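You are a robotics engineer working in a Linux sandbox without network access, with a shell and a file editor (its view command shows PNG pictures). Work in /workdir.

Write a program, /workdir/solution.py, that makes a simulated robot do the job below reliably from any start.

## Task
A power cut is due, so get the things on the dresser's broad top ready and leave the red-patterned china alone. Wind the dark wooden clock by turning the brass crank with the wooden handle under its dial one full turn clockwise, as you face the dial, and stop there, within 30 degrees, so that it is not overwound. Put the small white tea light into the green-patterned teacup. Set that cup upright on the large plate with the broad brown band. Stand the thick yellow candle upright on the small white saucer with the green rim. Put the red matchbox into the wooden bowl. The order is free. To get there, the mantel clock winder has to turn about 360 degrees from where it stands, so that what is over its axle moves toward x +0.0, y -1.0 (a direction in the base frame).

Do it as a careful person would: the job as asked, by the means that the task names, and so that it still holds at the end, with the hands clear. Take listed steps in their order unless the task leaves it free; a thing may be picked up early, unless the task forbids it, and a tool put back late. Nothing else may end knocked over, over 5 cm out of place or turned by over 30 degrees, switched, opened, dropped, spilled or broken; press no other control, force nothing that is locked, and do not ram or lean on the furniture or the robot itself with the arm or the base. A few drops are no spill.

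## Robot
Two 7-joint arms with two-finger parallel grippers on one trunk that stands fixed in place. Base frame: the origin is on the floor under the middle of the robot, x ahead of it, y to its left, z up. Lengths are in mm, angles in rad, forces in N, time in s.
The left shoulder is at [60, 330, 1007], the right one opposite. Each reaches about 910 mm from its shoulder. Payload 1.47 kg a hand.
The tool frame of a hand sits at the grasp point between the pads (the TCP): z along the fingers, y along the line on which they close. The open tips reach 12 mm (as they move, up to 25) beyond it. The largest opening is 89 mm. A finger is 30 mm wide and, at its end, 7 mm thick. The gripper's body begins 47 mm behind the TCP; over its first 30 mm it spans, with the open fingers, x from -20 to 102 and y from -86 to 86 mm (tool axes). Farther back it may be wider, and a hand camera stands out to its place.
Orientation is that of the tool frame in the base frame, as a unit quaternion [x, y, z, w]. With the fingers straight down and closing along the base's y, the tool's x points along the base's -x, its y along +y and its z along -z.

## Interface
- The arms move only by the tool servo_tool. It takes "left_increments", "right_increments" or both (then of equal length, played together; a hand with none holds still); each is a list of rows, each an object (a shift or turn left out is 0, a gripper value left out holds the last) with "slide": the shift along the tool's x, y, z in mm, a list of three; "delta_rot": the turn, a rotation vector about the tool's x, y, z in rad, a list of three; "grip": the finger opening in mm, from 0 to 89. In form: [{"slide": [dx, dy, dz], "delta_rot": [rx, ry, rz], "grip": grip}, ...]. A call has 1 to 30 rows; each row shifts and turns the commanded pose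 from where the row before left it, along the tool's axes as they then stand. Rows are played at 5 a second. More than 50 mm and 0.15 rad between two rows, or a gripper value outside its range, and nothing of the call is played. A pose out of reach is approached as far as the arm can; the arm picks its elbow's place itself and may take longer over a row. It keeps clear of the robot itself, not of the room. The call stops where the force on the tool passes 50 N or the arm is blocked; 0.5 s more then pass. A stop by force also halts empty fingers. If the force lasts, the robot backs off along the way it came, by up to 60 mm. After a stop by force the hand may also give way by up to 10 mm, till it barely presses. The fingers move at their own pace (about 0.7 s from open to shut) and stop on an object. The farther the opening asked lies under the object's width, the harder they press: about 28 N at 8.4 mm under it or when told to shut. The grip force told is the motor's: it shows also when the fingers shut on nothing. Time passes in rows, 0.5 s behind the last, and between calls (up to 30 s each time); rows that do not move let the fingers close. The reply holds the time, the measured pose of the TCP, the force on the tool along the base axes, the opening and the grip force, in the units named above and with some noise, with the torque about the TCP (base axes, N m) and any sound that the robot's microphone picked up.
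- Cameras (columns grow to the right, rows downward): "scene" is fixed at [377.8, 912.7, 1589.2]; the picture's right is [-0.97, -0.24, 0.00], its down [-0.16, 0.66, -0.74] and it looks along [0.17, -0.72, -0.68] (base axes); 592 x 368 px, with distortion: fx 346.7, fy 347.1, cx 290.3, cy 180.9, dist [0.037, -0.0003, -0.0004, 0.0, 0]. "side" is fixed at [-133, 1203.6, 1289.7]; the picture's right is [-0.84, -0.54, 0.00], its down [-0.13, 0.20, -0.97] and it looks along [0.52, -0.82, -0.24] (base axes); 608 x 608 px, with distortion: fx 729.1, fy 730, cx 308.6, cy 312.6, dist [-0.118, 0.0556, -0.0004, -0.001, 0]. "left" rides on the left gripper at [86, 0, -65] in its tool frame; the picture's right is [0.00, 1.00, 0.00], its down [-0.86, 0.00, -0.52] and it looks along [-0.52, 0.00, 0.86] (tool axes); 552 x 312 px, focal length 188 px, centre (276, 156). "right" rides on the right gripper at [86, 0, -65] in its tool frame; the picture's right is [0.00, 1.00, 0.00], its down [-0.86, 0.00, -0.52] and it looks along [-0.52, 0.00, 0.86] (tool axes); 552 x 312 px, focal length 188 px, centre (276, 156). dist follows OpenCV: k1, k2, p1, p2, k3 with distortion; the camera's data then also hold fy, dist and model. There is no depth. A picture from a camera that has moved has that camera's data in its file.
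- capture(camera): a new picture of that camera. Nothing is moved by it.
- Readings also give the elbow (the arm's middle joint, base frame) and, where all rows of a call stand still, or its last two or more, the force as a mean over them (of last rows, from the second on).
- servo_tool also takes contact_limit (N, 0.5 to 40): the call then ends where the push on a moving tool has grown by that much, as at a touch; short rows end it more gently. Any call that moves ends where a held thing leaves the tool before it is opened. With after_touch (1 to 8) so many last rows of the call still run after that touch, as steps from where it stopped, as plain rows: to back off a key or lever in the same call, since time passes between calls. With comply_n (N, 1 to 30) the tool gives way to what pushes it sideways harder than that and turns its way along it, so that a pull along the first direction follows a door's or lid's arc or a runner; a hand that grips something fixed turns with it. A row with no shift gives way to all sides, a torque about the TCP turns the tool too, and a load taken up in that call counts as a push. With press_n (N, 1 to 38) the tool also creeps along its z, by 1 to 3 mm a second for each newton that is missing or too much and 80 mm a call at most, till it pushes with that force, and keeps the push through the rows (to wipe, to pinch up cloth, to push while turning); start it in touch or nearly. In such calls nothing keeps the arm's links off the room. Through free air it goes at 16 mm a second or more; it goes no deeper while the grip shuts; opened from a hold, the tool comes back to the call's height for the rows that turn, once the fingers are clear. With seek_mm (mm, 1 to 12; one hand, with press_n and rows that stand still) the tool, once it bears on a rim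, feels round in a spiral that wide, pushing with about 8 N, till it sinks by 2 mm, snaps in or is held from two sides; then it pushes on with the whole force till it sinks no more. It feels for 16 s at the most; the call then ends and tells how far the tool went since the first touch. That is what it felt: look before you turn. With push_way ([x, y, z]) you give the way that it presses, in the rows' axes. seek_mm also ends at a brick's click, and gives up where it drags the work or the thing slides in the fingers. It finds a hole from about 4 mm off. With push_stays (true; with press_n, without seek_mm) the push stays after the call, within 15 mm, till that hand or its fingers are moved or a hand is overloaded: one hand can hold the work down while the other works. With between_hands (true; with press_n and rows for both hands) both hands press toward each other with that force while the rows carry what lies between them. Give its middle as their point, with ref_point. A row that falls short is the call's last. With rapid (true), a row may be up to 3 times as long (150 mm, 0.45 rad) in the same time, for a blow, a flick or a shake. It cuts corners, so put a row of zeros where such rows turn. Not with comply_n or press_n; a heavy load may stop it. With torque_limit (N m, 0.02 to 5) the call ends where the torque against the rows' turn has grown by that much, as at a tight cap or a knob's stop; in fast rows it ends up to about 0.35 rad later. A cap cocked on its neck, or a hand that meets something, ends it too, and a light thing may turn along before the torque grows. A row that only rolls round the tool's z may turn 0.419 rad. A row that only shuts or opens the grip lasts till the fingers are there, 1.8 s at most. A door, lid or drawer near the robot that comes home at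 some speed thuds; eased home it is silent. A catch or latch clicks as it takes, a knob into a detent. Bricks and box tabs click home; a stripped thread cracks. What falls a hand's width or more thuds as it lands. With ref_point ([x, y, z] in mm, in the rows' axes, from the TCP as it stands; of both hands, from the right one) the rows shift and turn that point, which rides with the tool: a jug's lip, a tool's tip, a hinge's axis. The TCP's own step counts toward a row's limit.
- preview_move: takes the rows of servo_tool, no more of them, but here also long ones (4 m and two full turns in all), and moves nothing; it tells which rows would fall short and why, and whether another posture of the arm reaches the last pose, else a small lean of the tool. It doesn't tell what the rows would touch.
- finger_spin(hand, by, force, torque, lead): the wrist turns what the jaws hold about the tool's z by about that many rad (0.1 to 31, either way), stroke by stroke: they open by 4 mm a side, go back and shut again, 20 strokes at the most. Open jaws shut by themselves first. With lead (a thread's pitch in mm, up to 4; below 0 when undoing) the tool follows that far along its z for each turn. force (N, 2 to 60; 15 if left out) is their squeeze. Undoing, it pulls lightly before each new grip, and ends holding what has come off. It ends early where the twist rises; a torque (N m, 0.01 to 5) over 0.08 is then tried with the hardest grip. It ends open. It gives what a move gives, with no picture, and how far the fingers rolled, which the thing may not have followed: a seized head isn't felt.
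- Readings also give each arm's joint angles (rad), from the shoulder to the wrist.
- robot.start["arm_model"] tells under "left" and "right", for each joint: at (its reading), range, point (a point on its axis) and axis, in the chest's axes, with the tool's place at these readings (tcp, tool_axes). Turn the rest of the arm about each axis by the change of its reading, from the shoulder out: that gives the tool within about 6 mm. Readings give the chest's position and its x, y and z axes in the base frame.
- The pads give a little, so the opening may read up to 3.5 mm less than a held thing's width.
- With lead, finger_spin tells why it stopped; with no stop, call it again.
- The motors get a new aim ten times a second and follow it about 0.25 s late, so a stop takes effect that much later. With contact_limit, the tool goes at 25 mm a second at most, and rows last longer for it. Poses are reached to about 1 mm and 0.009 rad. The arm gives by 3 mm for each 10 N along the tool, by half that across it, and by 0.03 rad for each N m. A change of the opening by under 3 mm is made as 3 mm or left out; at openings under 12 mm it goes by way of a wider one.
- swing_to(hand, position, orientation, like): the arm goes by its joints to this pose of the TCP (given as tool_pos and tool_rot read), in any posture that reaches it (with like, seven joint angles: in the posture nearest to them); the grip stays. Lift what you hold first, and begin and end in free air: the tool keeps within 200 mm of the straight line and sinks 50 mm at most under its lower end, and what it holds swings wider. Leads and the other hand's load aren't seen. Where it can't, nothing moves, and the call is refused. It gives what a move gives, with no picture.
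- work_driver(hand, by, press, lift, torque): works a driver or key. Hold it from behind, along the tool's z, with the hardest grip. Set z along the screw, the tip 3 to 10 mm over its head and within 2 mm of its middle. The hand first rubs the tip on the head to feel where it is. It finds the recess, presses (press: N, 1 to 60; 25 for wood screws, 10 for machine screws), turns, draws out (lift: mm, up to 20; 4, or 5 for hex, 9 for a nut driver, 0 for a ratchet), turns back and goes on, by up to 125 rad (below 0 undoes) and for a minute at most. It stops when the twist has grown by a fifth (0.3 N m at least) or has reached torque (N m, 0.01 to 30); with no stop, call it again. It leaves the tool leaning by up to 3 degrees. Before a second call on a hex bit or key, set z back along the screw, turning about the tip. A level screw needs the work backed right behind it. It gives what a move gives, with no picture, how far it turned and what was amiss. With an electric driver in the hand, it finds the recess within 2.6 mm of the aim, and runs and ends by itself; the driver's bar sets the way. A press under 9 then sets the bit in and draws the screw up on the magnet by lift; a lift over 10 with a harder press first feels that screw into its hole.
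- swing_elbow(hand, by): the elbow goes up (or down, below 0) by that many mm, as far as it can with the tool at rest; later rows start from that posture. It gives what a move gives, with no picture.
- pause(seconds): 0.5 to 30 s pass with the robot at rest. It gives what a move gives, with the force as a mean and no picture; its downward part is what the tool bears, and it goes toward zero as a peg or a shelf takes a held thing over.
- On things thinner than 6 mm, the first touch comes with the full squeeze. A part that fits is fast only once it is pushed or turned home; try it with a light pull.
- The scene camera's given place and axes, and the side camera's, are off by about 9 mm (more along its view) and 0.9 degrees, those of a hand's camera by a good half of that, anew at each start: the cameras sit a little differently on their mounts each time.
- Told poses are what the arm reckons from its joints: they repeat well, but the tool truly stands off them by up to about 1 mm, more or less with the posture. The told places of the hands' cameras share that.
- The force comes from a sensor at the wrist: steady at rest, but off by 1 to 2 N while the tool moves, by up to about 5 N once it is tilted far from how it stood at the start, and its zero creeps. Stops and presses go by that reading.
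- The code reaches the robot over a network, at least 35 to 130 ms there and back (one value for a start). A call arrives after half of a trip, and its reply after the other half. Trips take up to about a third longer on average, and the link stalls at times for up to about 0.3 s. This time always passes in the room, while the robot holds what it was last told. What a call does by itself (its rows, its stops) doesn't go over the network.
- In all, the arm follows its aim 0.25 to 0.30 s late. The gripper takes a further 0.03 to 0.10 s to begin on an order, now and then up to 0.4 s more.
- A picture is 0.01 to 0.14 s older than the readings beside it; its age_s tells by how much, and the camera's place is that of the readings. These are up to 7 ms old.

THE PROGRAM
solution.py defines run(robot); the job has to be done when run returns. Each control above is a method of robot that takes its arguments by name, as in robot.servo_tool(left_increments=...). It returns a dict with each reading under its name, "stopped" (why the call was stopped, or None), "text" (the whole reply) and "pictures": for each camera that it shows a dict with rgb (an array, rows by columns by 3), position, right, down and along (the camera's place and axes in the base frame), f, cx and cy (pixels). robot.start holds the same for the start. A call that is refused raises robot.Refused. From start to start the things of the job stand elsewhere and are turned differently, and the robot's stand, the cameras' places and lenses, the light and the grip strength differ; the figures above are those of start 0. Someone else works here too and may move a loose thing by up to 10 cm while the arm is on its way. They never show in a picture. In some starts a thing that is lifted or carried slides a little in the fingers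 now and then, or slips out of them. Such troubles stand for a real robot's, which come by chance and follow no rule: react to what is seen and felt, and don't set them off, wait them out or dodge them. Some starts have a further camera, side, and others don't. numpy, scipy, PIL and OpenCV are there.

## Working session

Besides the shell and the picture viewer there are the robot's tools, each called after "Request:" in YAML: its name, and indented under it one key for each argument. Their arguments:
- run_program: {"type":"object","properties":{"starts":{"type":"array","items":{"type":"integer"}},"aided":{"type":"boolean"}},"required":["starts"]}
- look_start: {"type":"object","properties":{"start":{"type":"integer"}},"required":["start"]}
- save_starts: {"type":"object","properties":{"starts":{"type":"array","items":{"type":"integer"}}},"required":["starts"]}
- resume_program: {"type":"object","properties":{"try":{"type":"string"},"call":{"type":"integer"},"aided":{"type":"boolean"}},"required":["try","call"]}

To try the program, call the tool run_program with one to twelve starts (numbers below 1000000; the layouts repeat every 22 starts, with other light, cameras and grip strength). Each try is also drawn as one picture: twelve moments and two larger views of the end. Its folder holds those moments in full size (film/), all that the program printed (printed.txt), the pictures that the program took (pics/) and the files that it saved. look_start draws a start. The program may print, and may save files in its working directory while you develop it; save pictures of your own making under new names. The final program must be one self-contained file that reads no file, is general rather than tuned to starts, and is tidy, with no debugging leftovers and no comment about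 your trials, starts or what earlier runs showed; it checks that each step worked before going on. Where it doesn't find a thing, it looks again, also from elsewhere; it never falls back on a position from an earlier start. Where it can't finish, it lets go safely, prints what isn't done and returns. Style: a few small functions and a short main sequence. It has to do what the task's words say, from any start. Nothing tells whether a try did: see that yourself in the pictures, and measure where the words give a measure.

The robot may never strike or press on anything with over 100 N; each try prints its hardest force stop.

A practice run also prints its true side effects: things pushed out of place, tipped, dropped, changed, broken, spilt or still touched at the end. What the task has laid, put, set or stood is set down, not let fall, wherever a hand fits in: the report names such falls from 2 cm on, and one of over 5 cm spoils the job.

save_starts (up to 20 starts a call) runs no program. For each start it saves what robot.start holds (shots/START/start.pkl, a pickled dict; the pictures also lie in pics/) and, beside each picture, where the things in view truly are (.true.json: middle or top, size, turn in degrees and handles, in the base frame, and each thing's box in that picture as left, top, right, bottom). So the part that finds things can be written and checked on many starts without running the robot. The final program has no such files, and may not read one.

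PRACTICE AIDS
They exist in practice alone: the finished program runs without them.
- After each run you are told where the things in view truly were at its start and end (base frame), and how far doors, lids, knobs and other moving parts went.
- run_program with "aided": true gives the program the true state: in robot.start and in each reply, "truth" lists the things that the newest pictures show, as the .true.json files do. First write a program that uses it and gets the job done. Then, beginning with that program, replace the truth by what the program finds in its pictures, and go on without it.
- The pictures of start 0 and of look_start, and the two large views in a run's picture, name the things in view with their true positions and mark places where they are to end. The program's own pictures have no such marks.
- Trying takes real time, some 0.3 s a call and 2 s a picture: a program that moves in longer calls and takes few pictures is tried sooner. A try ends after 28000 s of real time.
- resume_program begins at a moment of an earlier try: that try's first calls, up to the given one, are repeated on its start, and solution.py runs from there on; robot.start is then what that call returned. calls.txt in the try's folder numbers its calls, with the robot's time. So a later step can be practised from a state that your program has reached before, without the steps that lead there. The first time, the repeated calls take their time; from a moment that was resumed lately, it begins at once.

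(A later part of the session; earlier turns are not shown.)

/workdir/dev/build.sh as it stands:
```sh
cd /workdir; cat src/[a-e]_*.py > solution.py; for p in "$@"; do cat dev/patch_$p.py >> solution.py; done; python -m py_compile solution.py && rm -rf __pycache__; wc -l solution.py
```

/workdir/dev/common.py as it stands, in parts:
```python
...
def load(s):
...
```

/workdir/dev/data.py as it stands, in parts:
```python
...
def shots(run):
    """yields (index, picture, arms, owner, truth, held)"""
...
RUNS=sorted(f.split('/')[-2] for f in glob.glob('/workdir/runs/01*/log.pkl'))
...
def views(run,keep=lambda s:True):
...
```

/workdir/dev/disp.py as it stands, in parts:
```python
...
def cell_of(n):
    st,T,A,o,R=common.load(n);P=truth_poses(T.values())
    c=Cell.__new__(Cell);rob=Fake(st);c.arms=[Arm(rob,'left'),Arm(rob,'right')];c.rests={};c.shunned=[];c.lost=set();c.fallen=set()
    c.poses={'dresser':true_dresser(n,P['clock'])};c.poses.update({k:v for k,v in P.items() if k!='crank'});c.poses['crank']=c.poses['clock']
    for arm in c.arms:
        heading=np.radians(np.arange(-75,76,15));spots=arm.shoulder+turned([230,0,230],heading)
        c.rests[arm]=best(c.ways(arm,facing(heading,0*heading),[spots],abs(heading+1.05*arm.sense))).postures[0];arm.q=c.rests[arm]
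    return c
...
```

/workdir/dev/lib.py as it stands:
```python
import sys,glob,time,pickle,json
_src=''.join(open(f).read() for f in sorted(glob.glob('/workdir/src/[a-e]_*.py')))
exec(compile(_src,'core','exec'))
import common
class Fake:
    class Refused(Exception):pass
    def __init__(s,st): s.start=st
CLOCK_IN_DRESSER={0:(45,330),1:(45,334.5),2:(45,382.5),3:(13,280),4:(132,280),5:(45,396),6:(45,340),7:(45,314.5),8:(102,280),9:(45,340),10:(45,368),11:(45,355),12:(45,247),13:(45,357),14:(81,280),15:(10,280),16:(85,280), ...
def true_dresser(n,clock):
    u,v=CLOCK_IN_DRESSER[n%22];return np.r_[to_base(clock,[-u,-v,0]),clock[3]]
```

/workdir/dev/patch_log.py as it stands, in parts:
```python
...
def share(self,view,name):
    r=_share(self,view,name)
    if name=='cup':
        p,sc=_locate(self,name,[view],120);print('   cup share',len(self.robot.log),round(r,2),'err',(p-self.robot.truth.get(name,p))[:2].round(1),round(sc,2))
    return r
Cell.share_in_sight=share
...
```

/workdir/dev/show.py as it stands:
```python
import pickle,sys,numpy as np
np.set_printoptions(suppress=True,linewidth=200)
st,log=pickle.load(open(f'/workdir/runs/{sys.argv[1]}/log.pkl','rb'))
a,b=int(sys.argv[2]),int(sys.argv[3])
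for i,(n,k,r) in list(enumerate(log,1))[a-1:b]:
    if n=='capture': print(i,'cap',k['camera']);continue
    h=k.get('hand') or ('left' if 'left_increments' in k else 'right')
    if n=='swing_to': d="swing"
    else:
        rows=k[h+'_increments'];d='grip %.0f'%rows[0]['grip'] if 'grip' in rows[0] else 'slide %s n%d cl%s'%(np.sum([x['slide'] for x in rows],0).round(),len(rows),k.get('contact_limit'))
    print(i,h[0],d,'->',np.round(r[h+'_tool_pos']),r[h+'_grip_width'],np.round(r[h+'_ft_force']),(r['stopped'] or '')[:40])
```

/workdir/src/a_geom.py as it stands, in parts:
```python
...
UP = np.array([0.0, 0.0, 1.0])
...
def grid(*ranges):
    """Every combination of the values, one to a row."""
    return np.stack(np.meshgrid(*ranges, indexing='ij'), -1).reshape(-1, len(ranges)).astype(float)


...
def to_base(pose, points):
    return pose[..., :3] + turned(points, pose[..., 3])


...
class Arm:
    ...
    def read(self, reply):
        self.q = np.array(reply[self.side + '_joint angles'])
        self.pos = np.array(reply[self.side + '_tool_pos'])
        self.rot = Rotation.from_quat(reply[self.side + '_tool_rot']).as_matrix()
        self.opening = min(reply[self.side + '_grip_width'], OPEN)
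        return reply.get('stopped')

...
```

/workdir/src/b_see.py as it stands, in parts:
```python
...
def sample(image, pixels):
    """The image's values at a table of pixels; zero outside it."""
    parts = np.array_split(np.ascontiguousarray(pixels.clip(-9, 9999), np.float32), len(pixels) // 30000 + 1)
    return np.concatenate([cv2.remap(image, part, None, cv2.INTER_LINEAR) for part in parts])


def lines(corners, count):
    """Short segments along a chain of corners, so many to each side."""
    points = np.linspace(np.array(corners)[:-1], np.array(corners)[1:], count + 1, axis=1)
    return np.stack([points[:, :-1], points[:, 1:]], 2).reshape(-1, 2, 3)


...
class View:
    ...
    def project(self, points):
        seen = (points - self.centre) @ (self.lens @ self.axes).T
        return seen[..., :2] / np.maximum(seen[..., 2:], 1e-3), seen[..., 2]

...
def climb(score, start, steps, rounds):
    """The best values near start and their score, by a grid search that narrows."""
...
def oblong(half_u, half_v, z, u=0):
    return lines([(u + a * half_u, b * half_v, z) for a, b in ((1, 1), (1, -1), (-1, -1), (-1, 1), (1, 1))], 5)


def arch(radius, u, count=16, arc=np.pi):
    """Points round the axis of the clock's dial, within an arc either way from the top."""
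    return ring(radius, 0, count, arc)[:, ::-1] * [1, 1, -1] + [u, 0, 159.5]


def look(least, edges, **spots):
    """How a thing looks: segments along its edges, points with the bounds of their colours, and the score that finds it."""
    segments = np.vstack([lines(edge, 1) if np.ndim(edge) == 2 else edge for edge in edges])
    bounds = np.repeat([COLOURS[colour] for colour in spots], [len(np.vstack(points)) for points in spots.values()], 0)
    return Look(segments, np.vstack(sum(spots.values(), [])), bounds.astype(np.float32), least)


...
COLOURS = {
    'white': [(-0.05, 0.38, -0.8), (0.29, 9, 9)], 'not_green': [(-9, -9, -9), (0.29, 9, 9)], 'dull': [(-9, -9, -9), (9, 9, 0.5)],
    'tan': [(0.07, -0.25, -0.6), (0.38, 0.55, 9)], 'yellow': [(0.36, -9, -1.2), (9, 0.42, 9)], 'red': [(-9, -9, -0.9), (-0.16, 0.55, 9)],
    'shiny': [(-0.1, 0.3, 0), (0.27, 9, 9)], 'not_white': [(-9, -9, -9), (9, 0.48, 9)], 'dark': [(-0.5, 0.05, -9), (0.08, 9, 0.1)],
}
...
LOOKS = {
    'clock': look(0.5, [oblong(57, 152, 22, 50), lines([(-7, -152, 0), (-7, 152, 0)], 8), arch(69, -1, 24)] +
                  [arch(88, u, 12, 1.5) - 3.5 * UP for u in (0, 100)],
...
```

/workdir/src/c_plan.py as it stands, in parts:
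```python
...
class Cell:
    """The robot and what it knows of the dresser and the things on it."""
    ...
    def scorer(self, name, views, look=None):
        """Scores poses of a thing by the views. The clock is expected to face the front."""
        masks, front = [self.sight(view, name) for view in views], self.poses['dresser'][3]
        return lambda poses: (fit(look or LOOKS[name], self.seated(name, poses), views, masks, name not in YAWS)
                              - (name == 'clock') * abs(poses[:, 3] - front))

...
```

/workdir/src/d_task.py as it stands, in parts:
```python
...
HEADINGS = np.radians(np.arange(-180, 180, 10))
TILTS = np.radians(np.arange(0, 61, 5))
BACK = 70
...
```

```bash
cd /workdir/dev && python - <<'E'
from data import *
V={}
for run in RUNS:
    n=int(run.split('start')[1])%22
    if n in V:continue
    S=shots(run)
    if 'vase' in S[0]['T']:V[n]=S[0]['T']['vase']
pickle.dump(V,open('V.pkl','wb'));print(sorted(V))
E
sed -i "s/    for arm in c.arms:\$/    V=pickle.load(open('V.pkl','rb'))\n    if n in V:c.poses['vase']=V[n]\n    for arm in c.arms:/" disp.py
sed -i 's/np.arange(0, 61, 5))/np.arange(0, 76, 5))/' ../src/d_task.py
export OMP_NUM_THREADS=1 OPENBLAS_NUM_THREADS=1; (timeout 560 python disp.py 0 8 0 1 2 3 4 5 6 7 8 9 10 > /tmp/m1.txt 2>&1 & timeout 560 python disp.py 0 8 11 12 13 14 15 16 17 18 19 20 21 > /tmp/m2.txt 2>&1; wait); cat /tmp/m1.txt /tmp/m2.txt
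```

```text
[0, 1, 2, 3, 4, 5, 6, 7, 8, 9, 10, 11, 12, 13, 14, 15, 16, 17, 18, 19, 20, 21]
0 tea ........ | mat  X[439, -410]g15 ..r. X[463, -367]g21 r X[458, -352]g26  | cup  | can ........
1 tea .r...r.. | mat .......r | cup  | can ........
2 tea ........ | mat ........ | cup  | can ........
3 tea ........ | mat ........ | cup  | can ........
4 tea ........ | mat ........ | cup  | can ........
5 tea ........ | mat ........ | cup  | can ........
6 tea ........ | mat  X[377, -267]g90 .. X[390, -317]g105 . X[357, -371]g56 .H | cup  | can ........
7 tea ........ | mat ........ | cup  | can ........
8 tea ........ | mat . X[447, -420]g8 ...H.. | cup  | can ........
9 tea ........ | mat ........ | cup  | can ........
10 tea ........ | mat ........ | cup  | can ........
11 tea ........ | mat ...r..r. | cup  | can ........
12 tea ........ | mat rrrrrrrr | cup  | can ........
13 tea ........ | mat ........ | cup  | can ........
14 tea .... X[36, 212]g10 ... | mat rrrrrrrr | cup  | can ........
15 tea ........ | mat ........ | cup  | can ........
16 tea ....r. X[41, 211]g9 . | mat rrrHH..H | cup  | can ........
17 tea ........ | mat ........ | cup  | can ........
18 tea ........ | mat r....... | cup  | can ........
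19 tea r....... | mat ........ | cup  | can ........
20 tea ........ | mat ........ | cup  | can ........
21 tea ........ | mat ........ | cup  | can ........
```

```bash
cd /workdir/dev && sed -i 's/np.arange(0, 76, 5))/np.arange(0, 61, 5))/' ../src/d_task.py; python show.py 015_start48 1 156 | grep cap | tr '\n' ';'
```

```text
6 cap left;8 cap left;15 cap right;19 cap right;23 cap right;25 cap right;30 cap right;36 cap right;40 cap right;42 cap right;54 cap right;59 cap right;64 cap right;66 cap right;70 cap right;72 cap right;77 cap right;83 cap right;85 cap right;89 cap right;93 cap right;98 cap right;102 cap right;111 cap right;125 cap right;127 cap right;129 cap right;132 cap right;138 cap left;145 cap right;152 cap left;156 cap scene;
```

```bash
cd /workdir/dev && python s9.py 015,48,6,clock 015,48,8,clock 015,48,15,clock 015,48,127,clock 015,48,129,clock 015,48,132,clock 015,48,138,clock 015,48,145,clock 015,48,152,clock
```

```text
015_start48 6 clock [1.24] 1.3
015_start48 8 clock [0.61] 0.73
015_start48 15 clock [1.18] 1.25
015_start48 127 clock [0.23] 0.25
015_start48 129 clock [0.39] 0.44
015_start48 132 clock [0.83] 0.91
015_start48 138 clock [0.36] 0.36
015_start48 145 clock [0.35] 0.4
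015_start48 152 clock [0.49] 0.5
```

View /tmp/a.png

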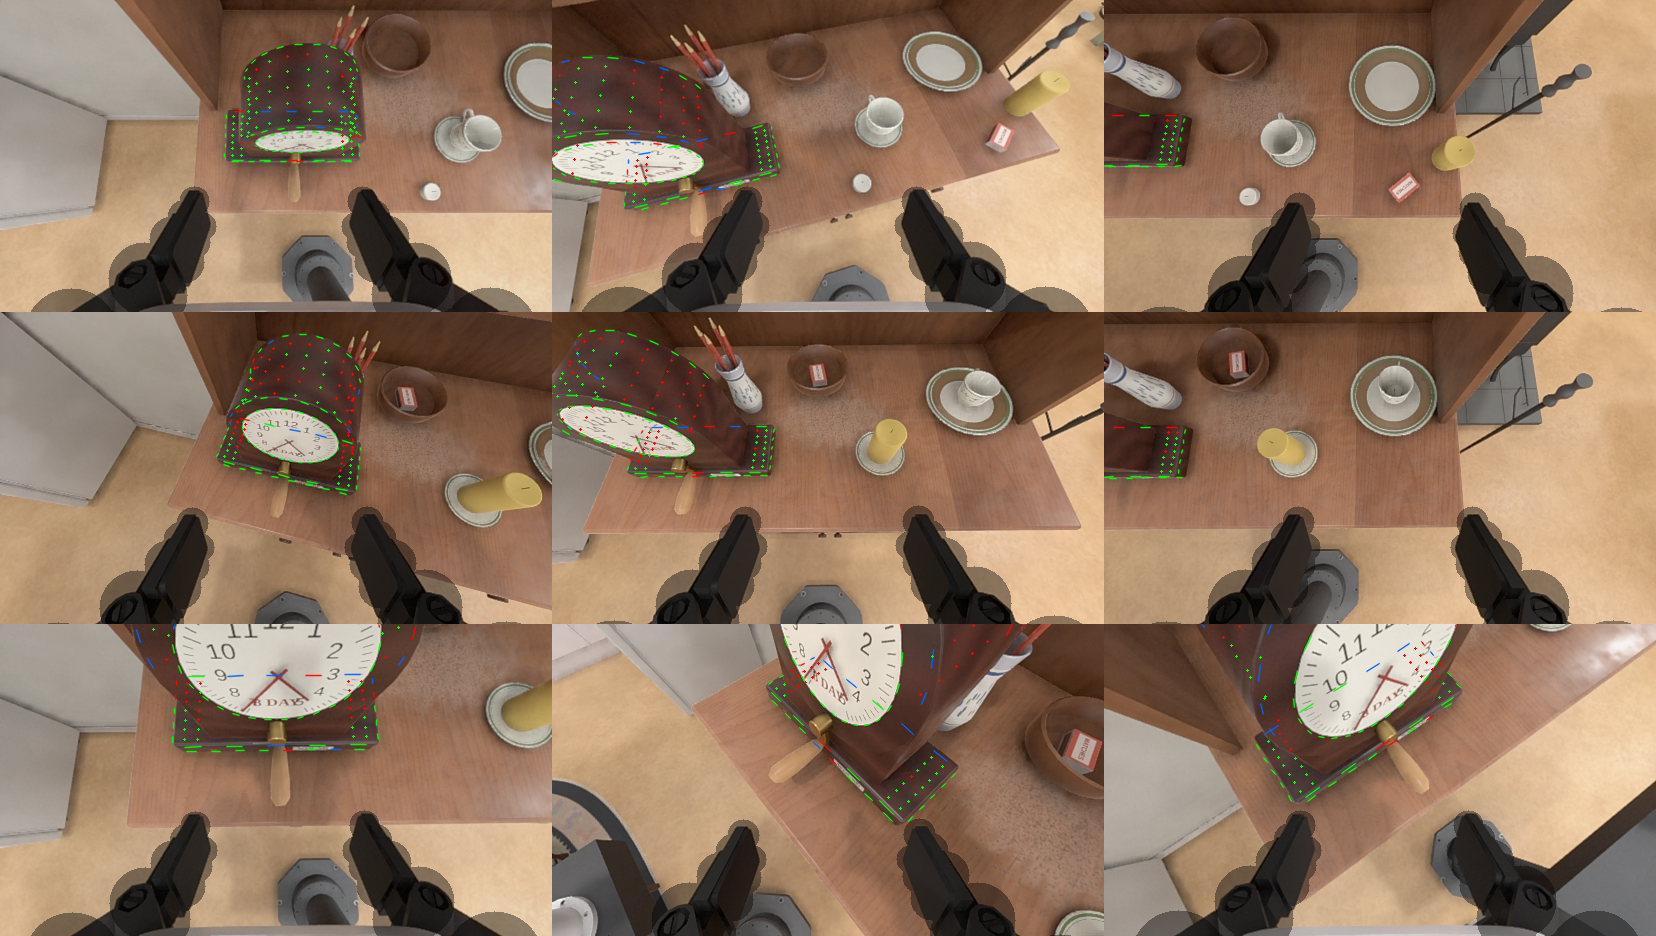

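```bash
cd /workdir/dev && cat > clk.py <<'E'
from s2 import *
runs=[r for r in RUNS if r[:3]>='012']
D={}
for run in runs:
    S=views(run,lambda s:s['own'] and s['i']>0 and s['own'].pos[2]>1130 and not s['held'] and s['own'].opening>0)
    if os.path.exists(f'/workdir/runs/{run}/tilt.pkl'):
        tl=pickle.load(open(f'/workdir/runs/{run}/tilt.pkl','rb'))
        for s in S:s['v'].camera.tilt=tl[s['cam']]
    first=S[:3];last=[s for s in S[4:]][-3:]
    D[run]=[[(s['v'],s['T']) for s in g] for g in(first,last)]
    cols=[]
    for s in first+last:
        v=s['v'];p=to_base(s['T']['clock'],np.vstack([arch(86,u,6,.5)-3.5*UP for u in range(20,90,20)]));px=v.project(p)[0][None]
        ok=sample(v.free,px)[0]>.9
        if ok.sum()>5:cols.append(np.median(sample(v.colour,px)[0][ok],0))
    print(run,[c.round(2).tolist() for c in np.array(cols,float)])
for run in D:
    for g in D[run]:
        for v,T in g:v.rgb=v.wood=None;v.camera.arm=None
pickle.dump(D,open('/tmp/clk.pkl','wb'))
E
timeout 570 python clk.py | cut -c1-150
```

```text
012_start28 [[-0.18, 0.42, -0.2], [-0.19, 0.37, -0.27]]
012_start29 [[-0.16, 0.37, -0.27]]
012_start30 [[-0.16, 0.41, -0.35], [-0.23, 0.29, -0.29], [-0.15, 0.41, -0.34], [-0.22, 0.29, -0.32]]
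012_start31 [[-0.09, 0.56, -0.26]]
012_start32 [[-0.17, 0.38, -0.28]]
012_start36 [[-0.13, 0.41, -0.47], [-0.14, 0.48, -0.08], [-0.21, 0.26, -0.21]]
013_start28 [[-0.18, 0.41, -0.19]]
013_start33 [[-0.09, 0.57, -0.16]]
013_start34 [[-0.11, 0.56, -0.32], [-0.15, 0.45, -0.22], [-0.14, 0.43, -0.25]]
013_start35 [[-0.14, 0.44, -0.1]]
013_start37 [[-0.06, 0.64, -0.23], [-0.07, 0.65, -0.04], [-0.2, 0.37, -0.3]]
013_start38 [[-0.14, 0.44, -0.39], [-0.13, 0.51, -0.06], [-0.12, 0.48, -0.23]]
013_start39 [[-0.23, 0.25, -0.28], [-0.21, 0.31, -0.26], [-0.23, 0.26, -0.37], [-0.19, 0.28, -0.36]]
013_start40 [[-0.2, 0.37, -0.3]]
014_start39 [[-0.24, 0.24, -0.29], [-0.22, 0.31, -0.26], [-0.23, 0.23, -0.41], [-0.22, 0.28, -0.3]]
014_start41 [[-0.14, 0.52, -0.16], [-0.12, 0.49, -0.05]]
014_start42 [[-0.22, 0.34, -0.26], [-0.16, 0.54, -0.08], [-0.13, 0.49, -0.1]]
014_start43 [[-0.24, 0.24, -0.32], [-0.25, 0.3, -0.22], [-0.26, 0.24, -0.35], [-0.17, 0.37, -0.28]]
014_start45 [[-0.17, 0.38, -0.16]]
014_start46 [[-0.16, 0.41, -0.2]]
014_start47 [[-0.07, 0.58, -0.31], [-0.15, 0.48, -0.35], [-0.15, 0.44, -0.36]]
014_start66 [[-0.09, 0.59, -0.27]]
015_start28 [[-0.17, 0.42, -0.19]]
015_start45 [[-0.16, 0.38, -0.16]]
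015_start48 [[-0.25, 0.24, -0.52], [-0.23, 0.21, -0.47], [-0.25, -0.01, -0.94], [-0.17, 0.06, -0.71]]
015_start49 [[-0.13, 0.42, -0.09], [-0.14, 0.39, -0.31]]
015_start50 [[-0.2, 0.36, -0.3]]
015_start51 [[-0.19, 0.36, -0.24]]
015_start52 [[-0.19, 0.4, -0.45], [-0.28, 0.23, -0.33], [-0.18, 0.39, -0.44], [-0.24, 0.25, -0.37]]
015_start53 [[-0.08, 0.57, -0.24]]
```

```bash
cd /workdir/dev && cat > clk2.py <<'E'
from s2 import *
D=pickle.load(open('/tmp/clk.pkl','rb'))
def mk(dark,dial):
    COLOURS['dark']=dark;k={}
    if dial:k['white']=[arch(30,0,6),arch(55,0,10)]
    return look(0.5, [oblong(57, 152, 22, 50), lines([(-7, -152, 0), (-7, 152, 0)], 8), arch(69, -1, 24)] +
                  [arch(88, u, 12, 1.5) - 3.5 * UP for u in (0, 100)],
                  dark=[grid(range(5, 100, 15), (-135, -115, 115, 135), [22])] + [arch(80, u, 10, 1.5) for u in range(10, 100, 20)],**k)
V=[mk([(-0.5, 0.05, -9), (0.08, 9, 0.1)],0),mk([(-0.5, -0.15, -9), (0.0, 9, 0.1)],0),mk([(-0.5, -0.15, -9), (0.0, 9, 0.1)],1)]
for run in list(D)[int(sys.argv[1])::2]:
    out=[]
    for g in D[run]:
        if len(g)<3:continue
        T=g[0][1];vs=[v for v,_ in g];c=Cell.__new__(Cell);d=true_dresser(int(run.split('start')[1]),T['clock']);c.poses={'dresser':d}
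        pl=to_base(d,grid(np.arange(0,530,14),np.arange(-500,500,14),[0]));pl=pl[np.linalg.norm((pl-T['clock'][:3])[:,:2],axis=1)>90]
        P=np.c_[np.repeat(pl,3,0),np.tile(d[3]+np.array([-.1,0,.1]),len(pl))]
        for lk in V:
            sc=c.scorer('clock',vs,lk);t=climb(sc,T['clock'],(3,3,0,.02),2)[1];s=np.concatenate([sc(p) for p in np.array_split(P,5)])
            out.append(f'{t:.2f}/{s.max():.2f}')
        out.append('|')
    print(run,*out,flush=True)
E
export OMP_NUM_THREADS=1 OPENBLAS_NUM_THREADS=1; (timeout 560 python clk2.py 0 > /tmp/m1.txt 2>&1 & timeout 560 python clk2.py 1 > /tmp/m2.txt 2>&1; wait); cat /tmp/m1.txt /tmp/m2.txt
```

```text
012_start28 1.09/0.16 1.08/0.33 1.14/0.19 | 1.26/0.16 1.17/0.30 1.23/0.07 |
012_start30 1.15/-0.08 1.20/0.27 1.25/0.20 | 1.15/-0.06 1.20/0.27 1.25/0.20 |
012_start32 1.16/0.09 1.09/0.34 1.15/0.18 |
013_start28 1.07/0.16 1.07/0.33 1.14/0.18 |
013_start34 1.15/0.19 1.06/0.20 1.04/0.09 |
013_start37 0.98/0.29 0.80/0.20 0.59/0.08 |
013_start39 1.09/-0.01 1.22/0.29 1.27/0.14 | 1.12/0.04 1.22/0.47 1.26/0.12 |
014_start39 1.10/-0.01 1.22/0.29 1.27/0.15 | 1.05/-0.02 1.22/0.43 1.26/0.13 |
014_start42 1.22/0.02 1.23/0.27 1.27/0.09 |
014_start45 1.11/0.16 1.10/0.31 1.16/0.16 |
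014_start47 1.06/0.22 0.95/0.25 0.88/0.26 |
015_start28 1.11/0.17 1.08/0.31 1.14/0.18 |
015_start48 1.06/-0.20 1.28/0.31 1.32/0.16 | 0.30/-0.26 1.07/0.05 1.14/-0.14 |
015_start50 1.18/0.04 1.12/0.35 1.18/0.15 |
015_start52 1.17/-0.10 1.25/0.27 1.29/0.14 | 1.14/-0.12 1.23/0.24 1.28/0.16 |
012_start29 1.19/0.10 1.13/0.37 1.19/0.21 |
012_start31 1.10/0.14 1.05/0.20 0.99/0.13 |
012_start36 1.30/0.15 1.25/0.24 1.29/0.16 |
013_start33 1.08/0.06 0.99/0.12 0.84/-0.02 |
013_start35 1.15/0.21 1.14/0.30 1.19/0.25 |
013_start38 1.31/0.28 1.22/0.45 1.26/0.22 |
013_start40 1.25/0.06 1.21/0.36 1.25/0.10 |
014_start41 1.15/0.20 1.15/0.25 0.89/0.08 |
014_start43 1.16/-0.10 1.21/0.22 1.26/0.03 | 1.12/-0.06 1.22/0.48 1.26/0.10 |
014_start46 1.13/0.08 1.10/0.34 1.16/0.18 |
014_start66 1.22/0.20 1.12/0.31 0.95/0.10 |
015_start45 1.08/0.12 1.09/0.32 1.15/0.16 |
015_start49 1.02/0.05 1.03/0.31 1.10/0.17 | 1.13/0.03 1.10/0.33 1.16/0.18 |
015_start51 1.22/0.07 1.19/0.35 1.24/0.13 |
015_start53 1.15/0.15 1.05/0.21 1.00/0.11 |
```

```bash
cd /workdir && sed -i "s/'dark': \[(-0.5, 0.05, -9), (0.08, 9, 0.1)\]/'dark': [(-0.5, -0.05, -9), (0.05, 9, 0.1)]/; s/'clock': look(0.5,/'clock': look(0.2,/" src/b_see.py && grep -n "'dark'\|'clock': look" src/b_see.py | cut -c1-200; cd dev; python show.py 015_start52 36 75; python - <<'E'
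import pickle
st,log=pickle.load(open('/workdir/runs/015_start52/log.pkl','rb'))
for i in range(39,45):
    n,k,r=log[i-1];print(i,n,r.get('right_joint angles'),r['text'][:300].replace('\n',' ') if n=='servo_tool' else '')
E
```

```text
144:    'shiny': [(-0.1, 0.3, 0), (0.27, 9, 9)], 'not_white': [(-9, -9, -9), (9, 0.48, 9)], 'dark': [(-0.5, -0.05, -9), (0.05, 9, 0.1)],
148:    'clock': look(0.2, [oblong(57, 152, 22, 50), lines([(-7, -152, 0), (-7, 152, 0)], 8), arch(69, -1, 24)] +
36 r swing -> [ 810. -312.  974.] 28.4 [0. 0. 2.] 
37 r grip 81 -> [ 810. -312.  975.] 81.2 [0. 0. 2.] 
38 cap right
39 r slide [-0.  1. 35.] n7 cl4 -> [ 823. -336.  953.] 81.2 [0. 0. 2.] 
40 cap right
41 r slide [-0. -0. 35.] n7 cl4 -> [ 836. -358.  930.] 81.2 [0. 0. 2.] 
42 r grip 25 -> [ 836. -353.  932.] 43.6 [-1.  5.  4.] 
43 r grip 81 -> [ 836. -351.  933.] 80.4 [0. 0. 2.] 
44 r slide [  2.   2. -63.] n6 clNone -> [ 811. -319.  972.] 80.4 [1. 0. 2.] 
45 r swing -> [ 811. -312.  975.] 80.4 [ 1. -0.  2.] 
46 cap right
47 r slide [-0.  0.  0.] n1 clNone -> [ 811. -312.  975.] 80.0 [ 0. -0.  2.] 
48 r grip 68 -> [ 811. -312.  975.] 67.2 [ 0. -0.  2.] 
49 r swing -> [ 808. -308.  975.] 67.2 [0. 0. 2.] 
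50 cap right
51 r slide [ 0.  1. 35.] n7 cl4 -> [ 820. -333.  953.] 67.2 [0. 0. 2.] 
52 cap right
53 r slide [ 0. -1. 35.] n7 cl4 -> [ 834. -357.  931.] 67.2 [0. 0. 1.] 
54 r grip 25 -> [ 835. -356.  930.] 36.8 [0. 0. 2.] 
55 r slide [ 18.  -0. -15.] n4 clNone -> [ 834. -356.  955.] 36.8 [0. 0. 1.] 
56 r swing -> [ 748.   36. 1007.] 36.8 [-0. -0.  1.] 
57 r swing -> [ 721.  -11. 1006.] 36.8 [0. 0. 0.] 
58 r swing -> [691.  19. 988.] 36.8 [-0. -0.  0.] 
59 r swing -> [694.  36. 988.] 36.8 [-0. -0. -0.] 
60 r swing -> [732.  60. 997.] 36.8 [-0. -0.  0.] 
61 r swing -> [767.  78. 999.] 36.8 [ 0. -0.  0.] 
62 r swing -> [786.  73. 986.] 36.8 [-0. -0.  0.] 
63 r swing -> [815.  89. 986.] 36.8 [-0.  0.  0.] 
64 cap right
65 r slide [-2. -0. -2.] n1 clNone -> [812.  88. 986.] 36.8 [ 0.  0. -0.] 
66 r slide [-33.   1.  28.] n15 cl3 -> [813.  88. 943.] 36.8 [-0. -0.  1.] 
67 r grip 47 -> [813.  88. 942.] 46.8 [-0. -0.  0.] 
68 r slide [  0.  -0. -70.] n6 clNone -> [766.  61. 987.] 46.8 [-0. -0.  0.] 
69 cap right
70 r swing -> [711.   1. 998.] 46.8 [-0.  0.  0.] 
71 r swing -> [ 622.  -70. 1023.] 46.8 [ 0. -0.  1.] 
72 r grip 89 -> [ 622.  -70. 1023.] 88.8 [-0.  0.  0.] 
73 cap right
74 r slide [-1.  2. 35.] n7 cl4 -> [627. -70. 988.] 88.8 [-0. -0.  0.] 
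75 cap right
39 servo_tool [0.459, 0.96, -0.538, 1.011, -0.464, 0.967, 1.456] t: 77.9 left_tool_pos: [174.8, 529.0, 1236.6] left_tool_rot: [0.866, 0.501, -0.001, 0.0] left_ft_force: [-0.4, 0.2, 0.0] left_ft_torque: [-0.04, -0.06, 0.01] left_grip_width: 88.8 left_finger_force: 0.0 left_joint angles: [-1.019, -0.625, -0.012, 1.782, -0.009, 1.984, 0.016] left_elbow: [-7.9, 220.9
40 capture None 
41 servo_tool [0.398, 1.031, -0.529, 0.944, -0.449, 0.935, 1.44] t: 81.1 left_tool_pos: [174.7, 529.0, 1236.6] left_tool_rot: [0.866, 0.501, -0.001, 0.0] left_ft_force: [-0.3, 0.2, -0.1] left_ft_torque: [-0.03, -0.04, 0.01] left_grip_width: 88.8 left_finger_force: 0.0 left_joint angles: [-1.019, -0.625, -0.012, 1.782, -0.009, 1.984, 0.016] left_elbow: [-7.9, 220.
42 servo_tool [0.403, 1.03, -0.527, 0.941, -0.447, 0.941, 1.442] t: 82.2 left_tool_pos: [174.7, 529.1, 1236.6] left_tool_rot: [0.866, 0.501, -0.001, 0.0] left_ft_force: [-0.3, 0.1, 0.1] left_mean force: [-0.23, 0.15, -0.06] left_ft_torque: [-0.01, -0.04, 0.01] left_grip_width: 88.8 left_finger_force: 0.0 left_joint angles: [-1.019, -0.625, -0.012, 1.782, -0.009, 
43 servo_tool [0.407, 1.03, -0.527, 0.941, -0.447, 0.948, 1.442] t: 84.3 left_tool_pos: [174.8, 529.0, 1236.6] left_tool_rot: [0.866, 0.501, -0.001, 0.0] left_ft_force: [-0.2, 0.2, 0.0] left_mean force: [-0.24, 0.14, -0.01] left_ft_torque: [-0.03, -0.02, 0.0] left_grip_width: 88.8 left_finger_force: 0.1 left_joint angles: [-1.019, -0.625, -0.012, 1.782, -0.009, 1
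44 servo_tool [0.506, 0.902, -0.546, 1.059, -0.475, 0.991, 1.463] t: 86.0 left_tool_pos: [174.9, 528.9, 1236.6] left_tool_rot: [0.866, 0.501, -0.001, 0.0] left_ft_force: [-0.3, 0.1, 0.0] left_ft_torque: [-0.02, -0.05, 0.0] left_grip_width: 88.8 left_finger_force: 0.1 left_joint angles: [-1.019, -0.625, -0.012, 1.782, -0.009, 1.984, 0.016] left_elbow: [-7.9, 220.9,
```

```bash
cd /workdir && python - <<'E'
p='dev/patch_log.py';s=open(p).read()
s=s.replace("p,sc=_locate(self,name,[view],120);print(","p,sc=_locate(self,name,[view],120)\n        if r<.65 or sc<1.42 or np.linalg.norm((p-self.robot.truth.get(name,p))[:2])>3.5:print(")
open(p,'w').write(s)
E
sh dev/build.sh log; python -c "import solution"
```

```text
1176 solution.py
```

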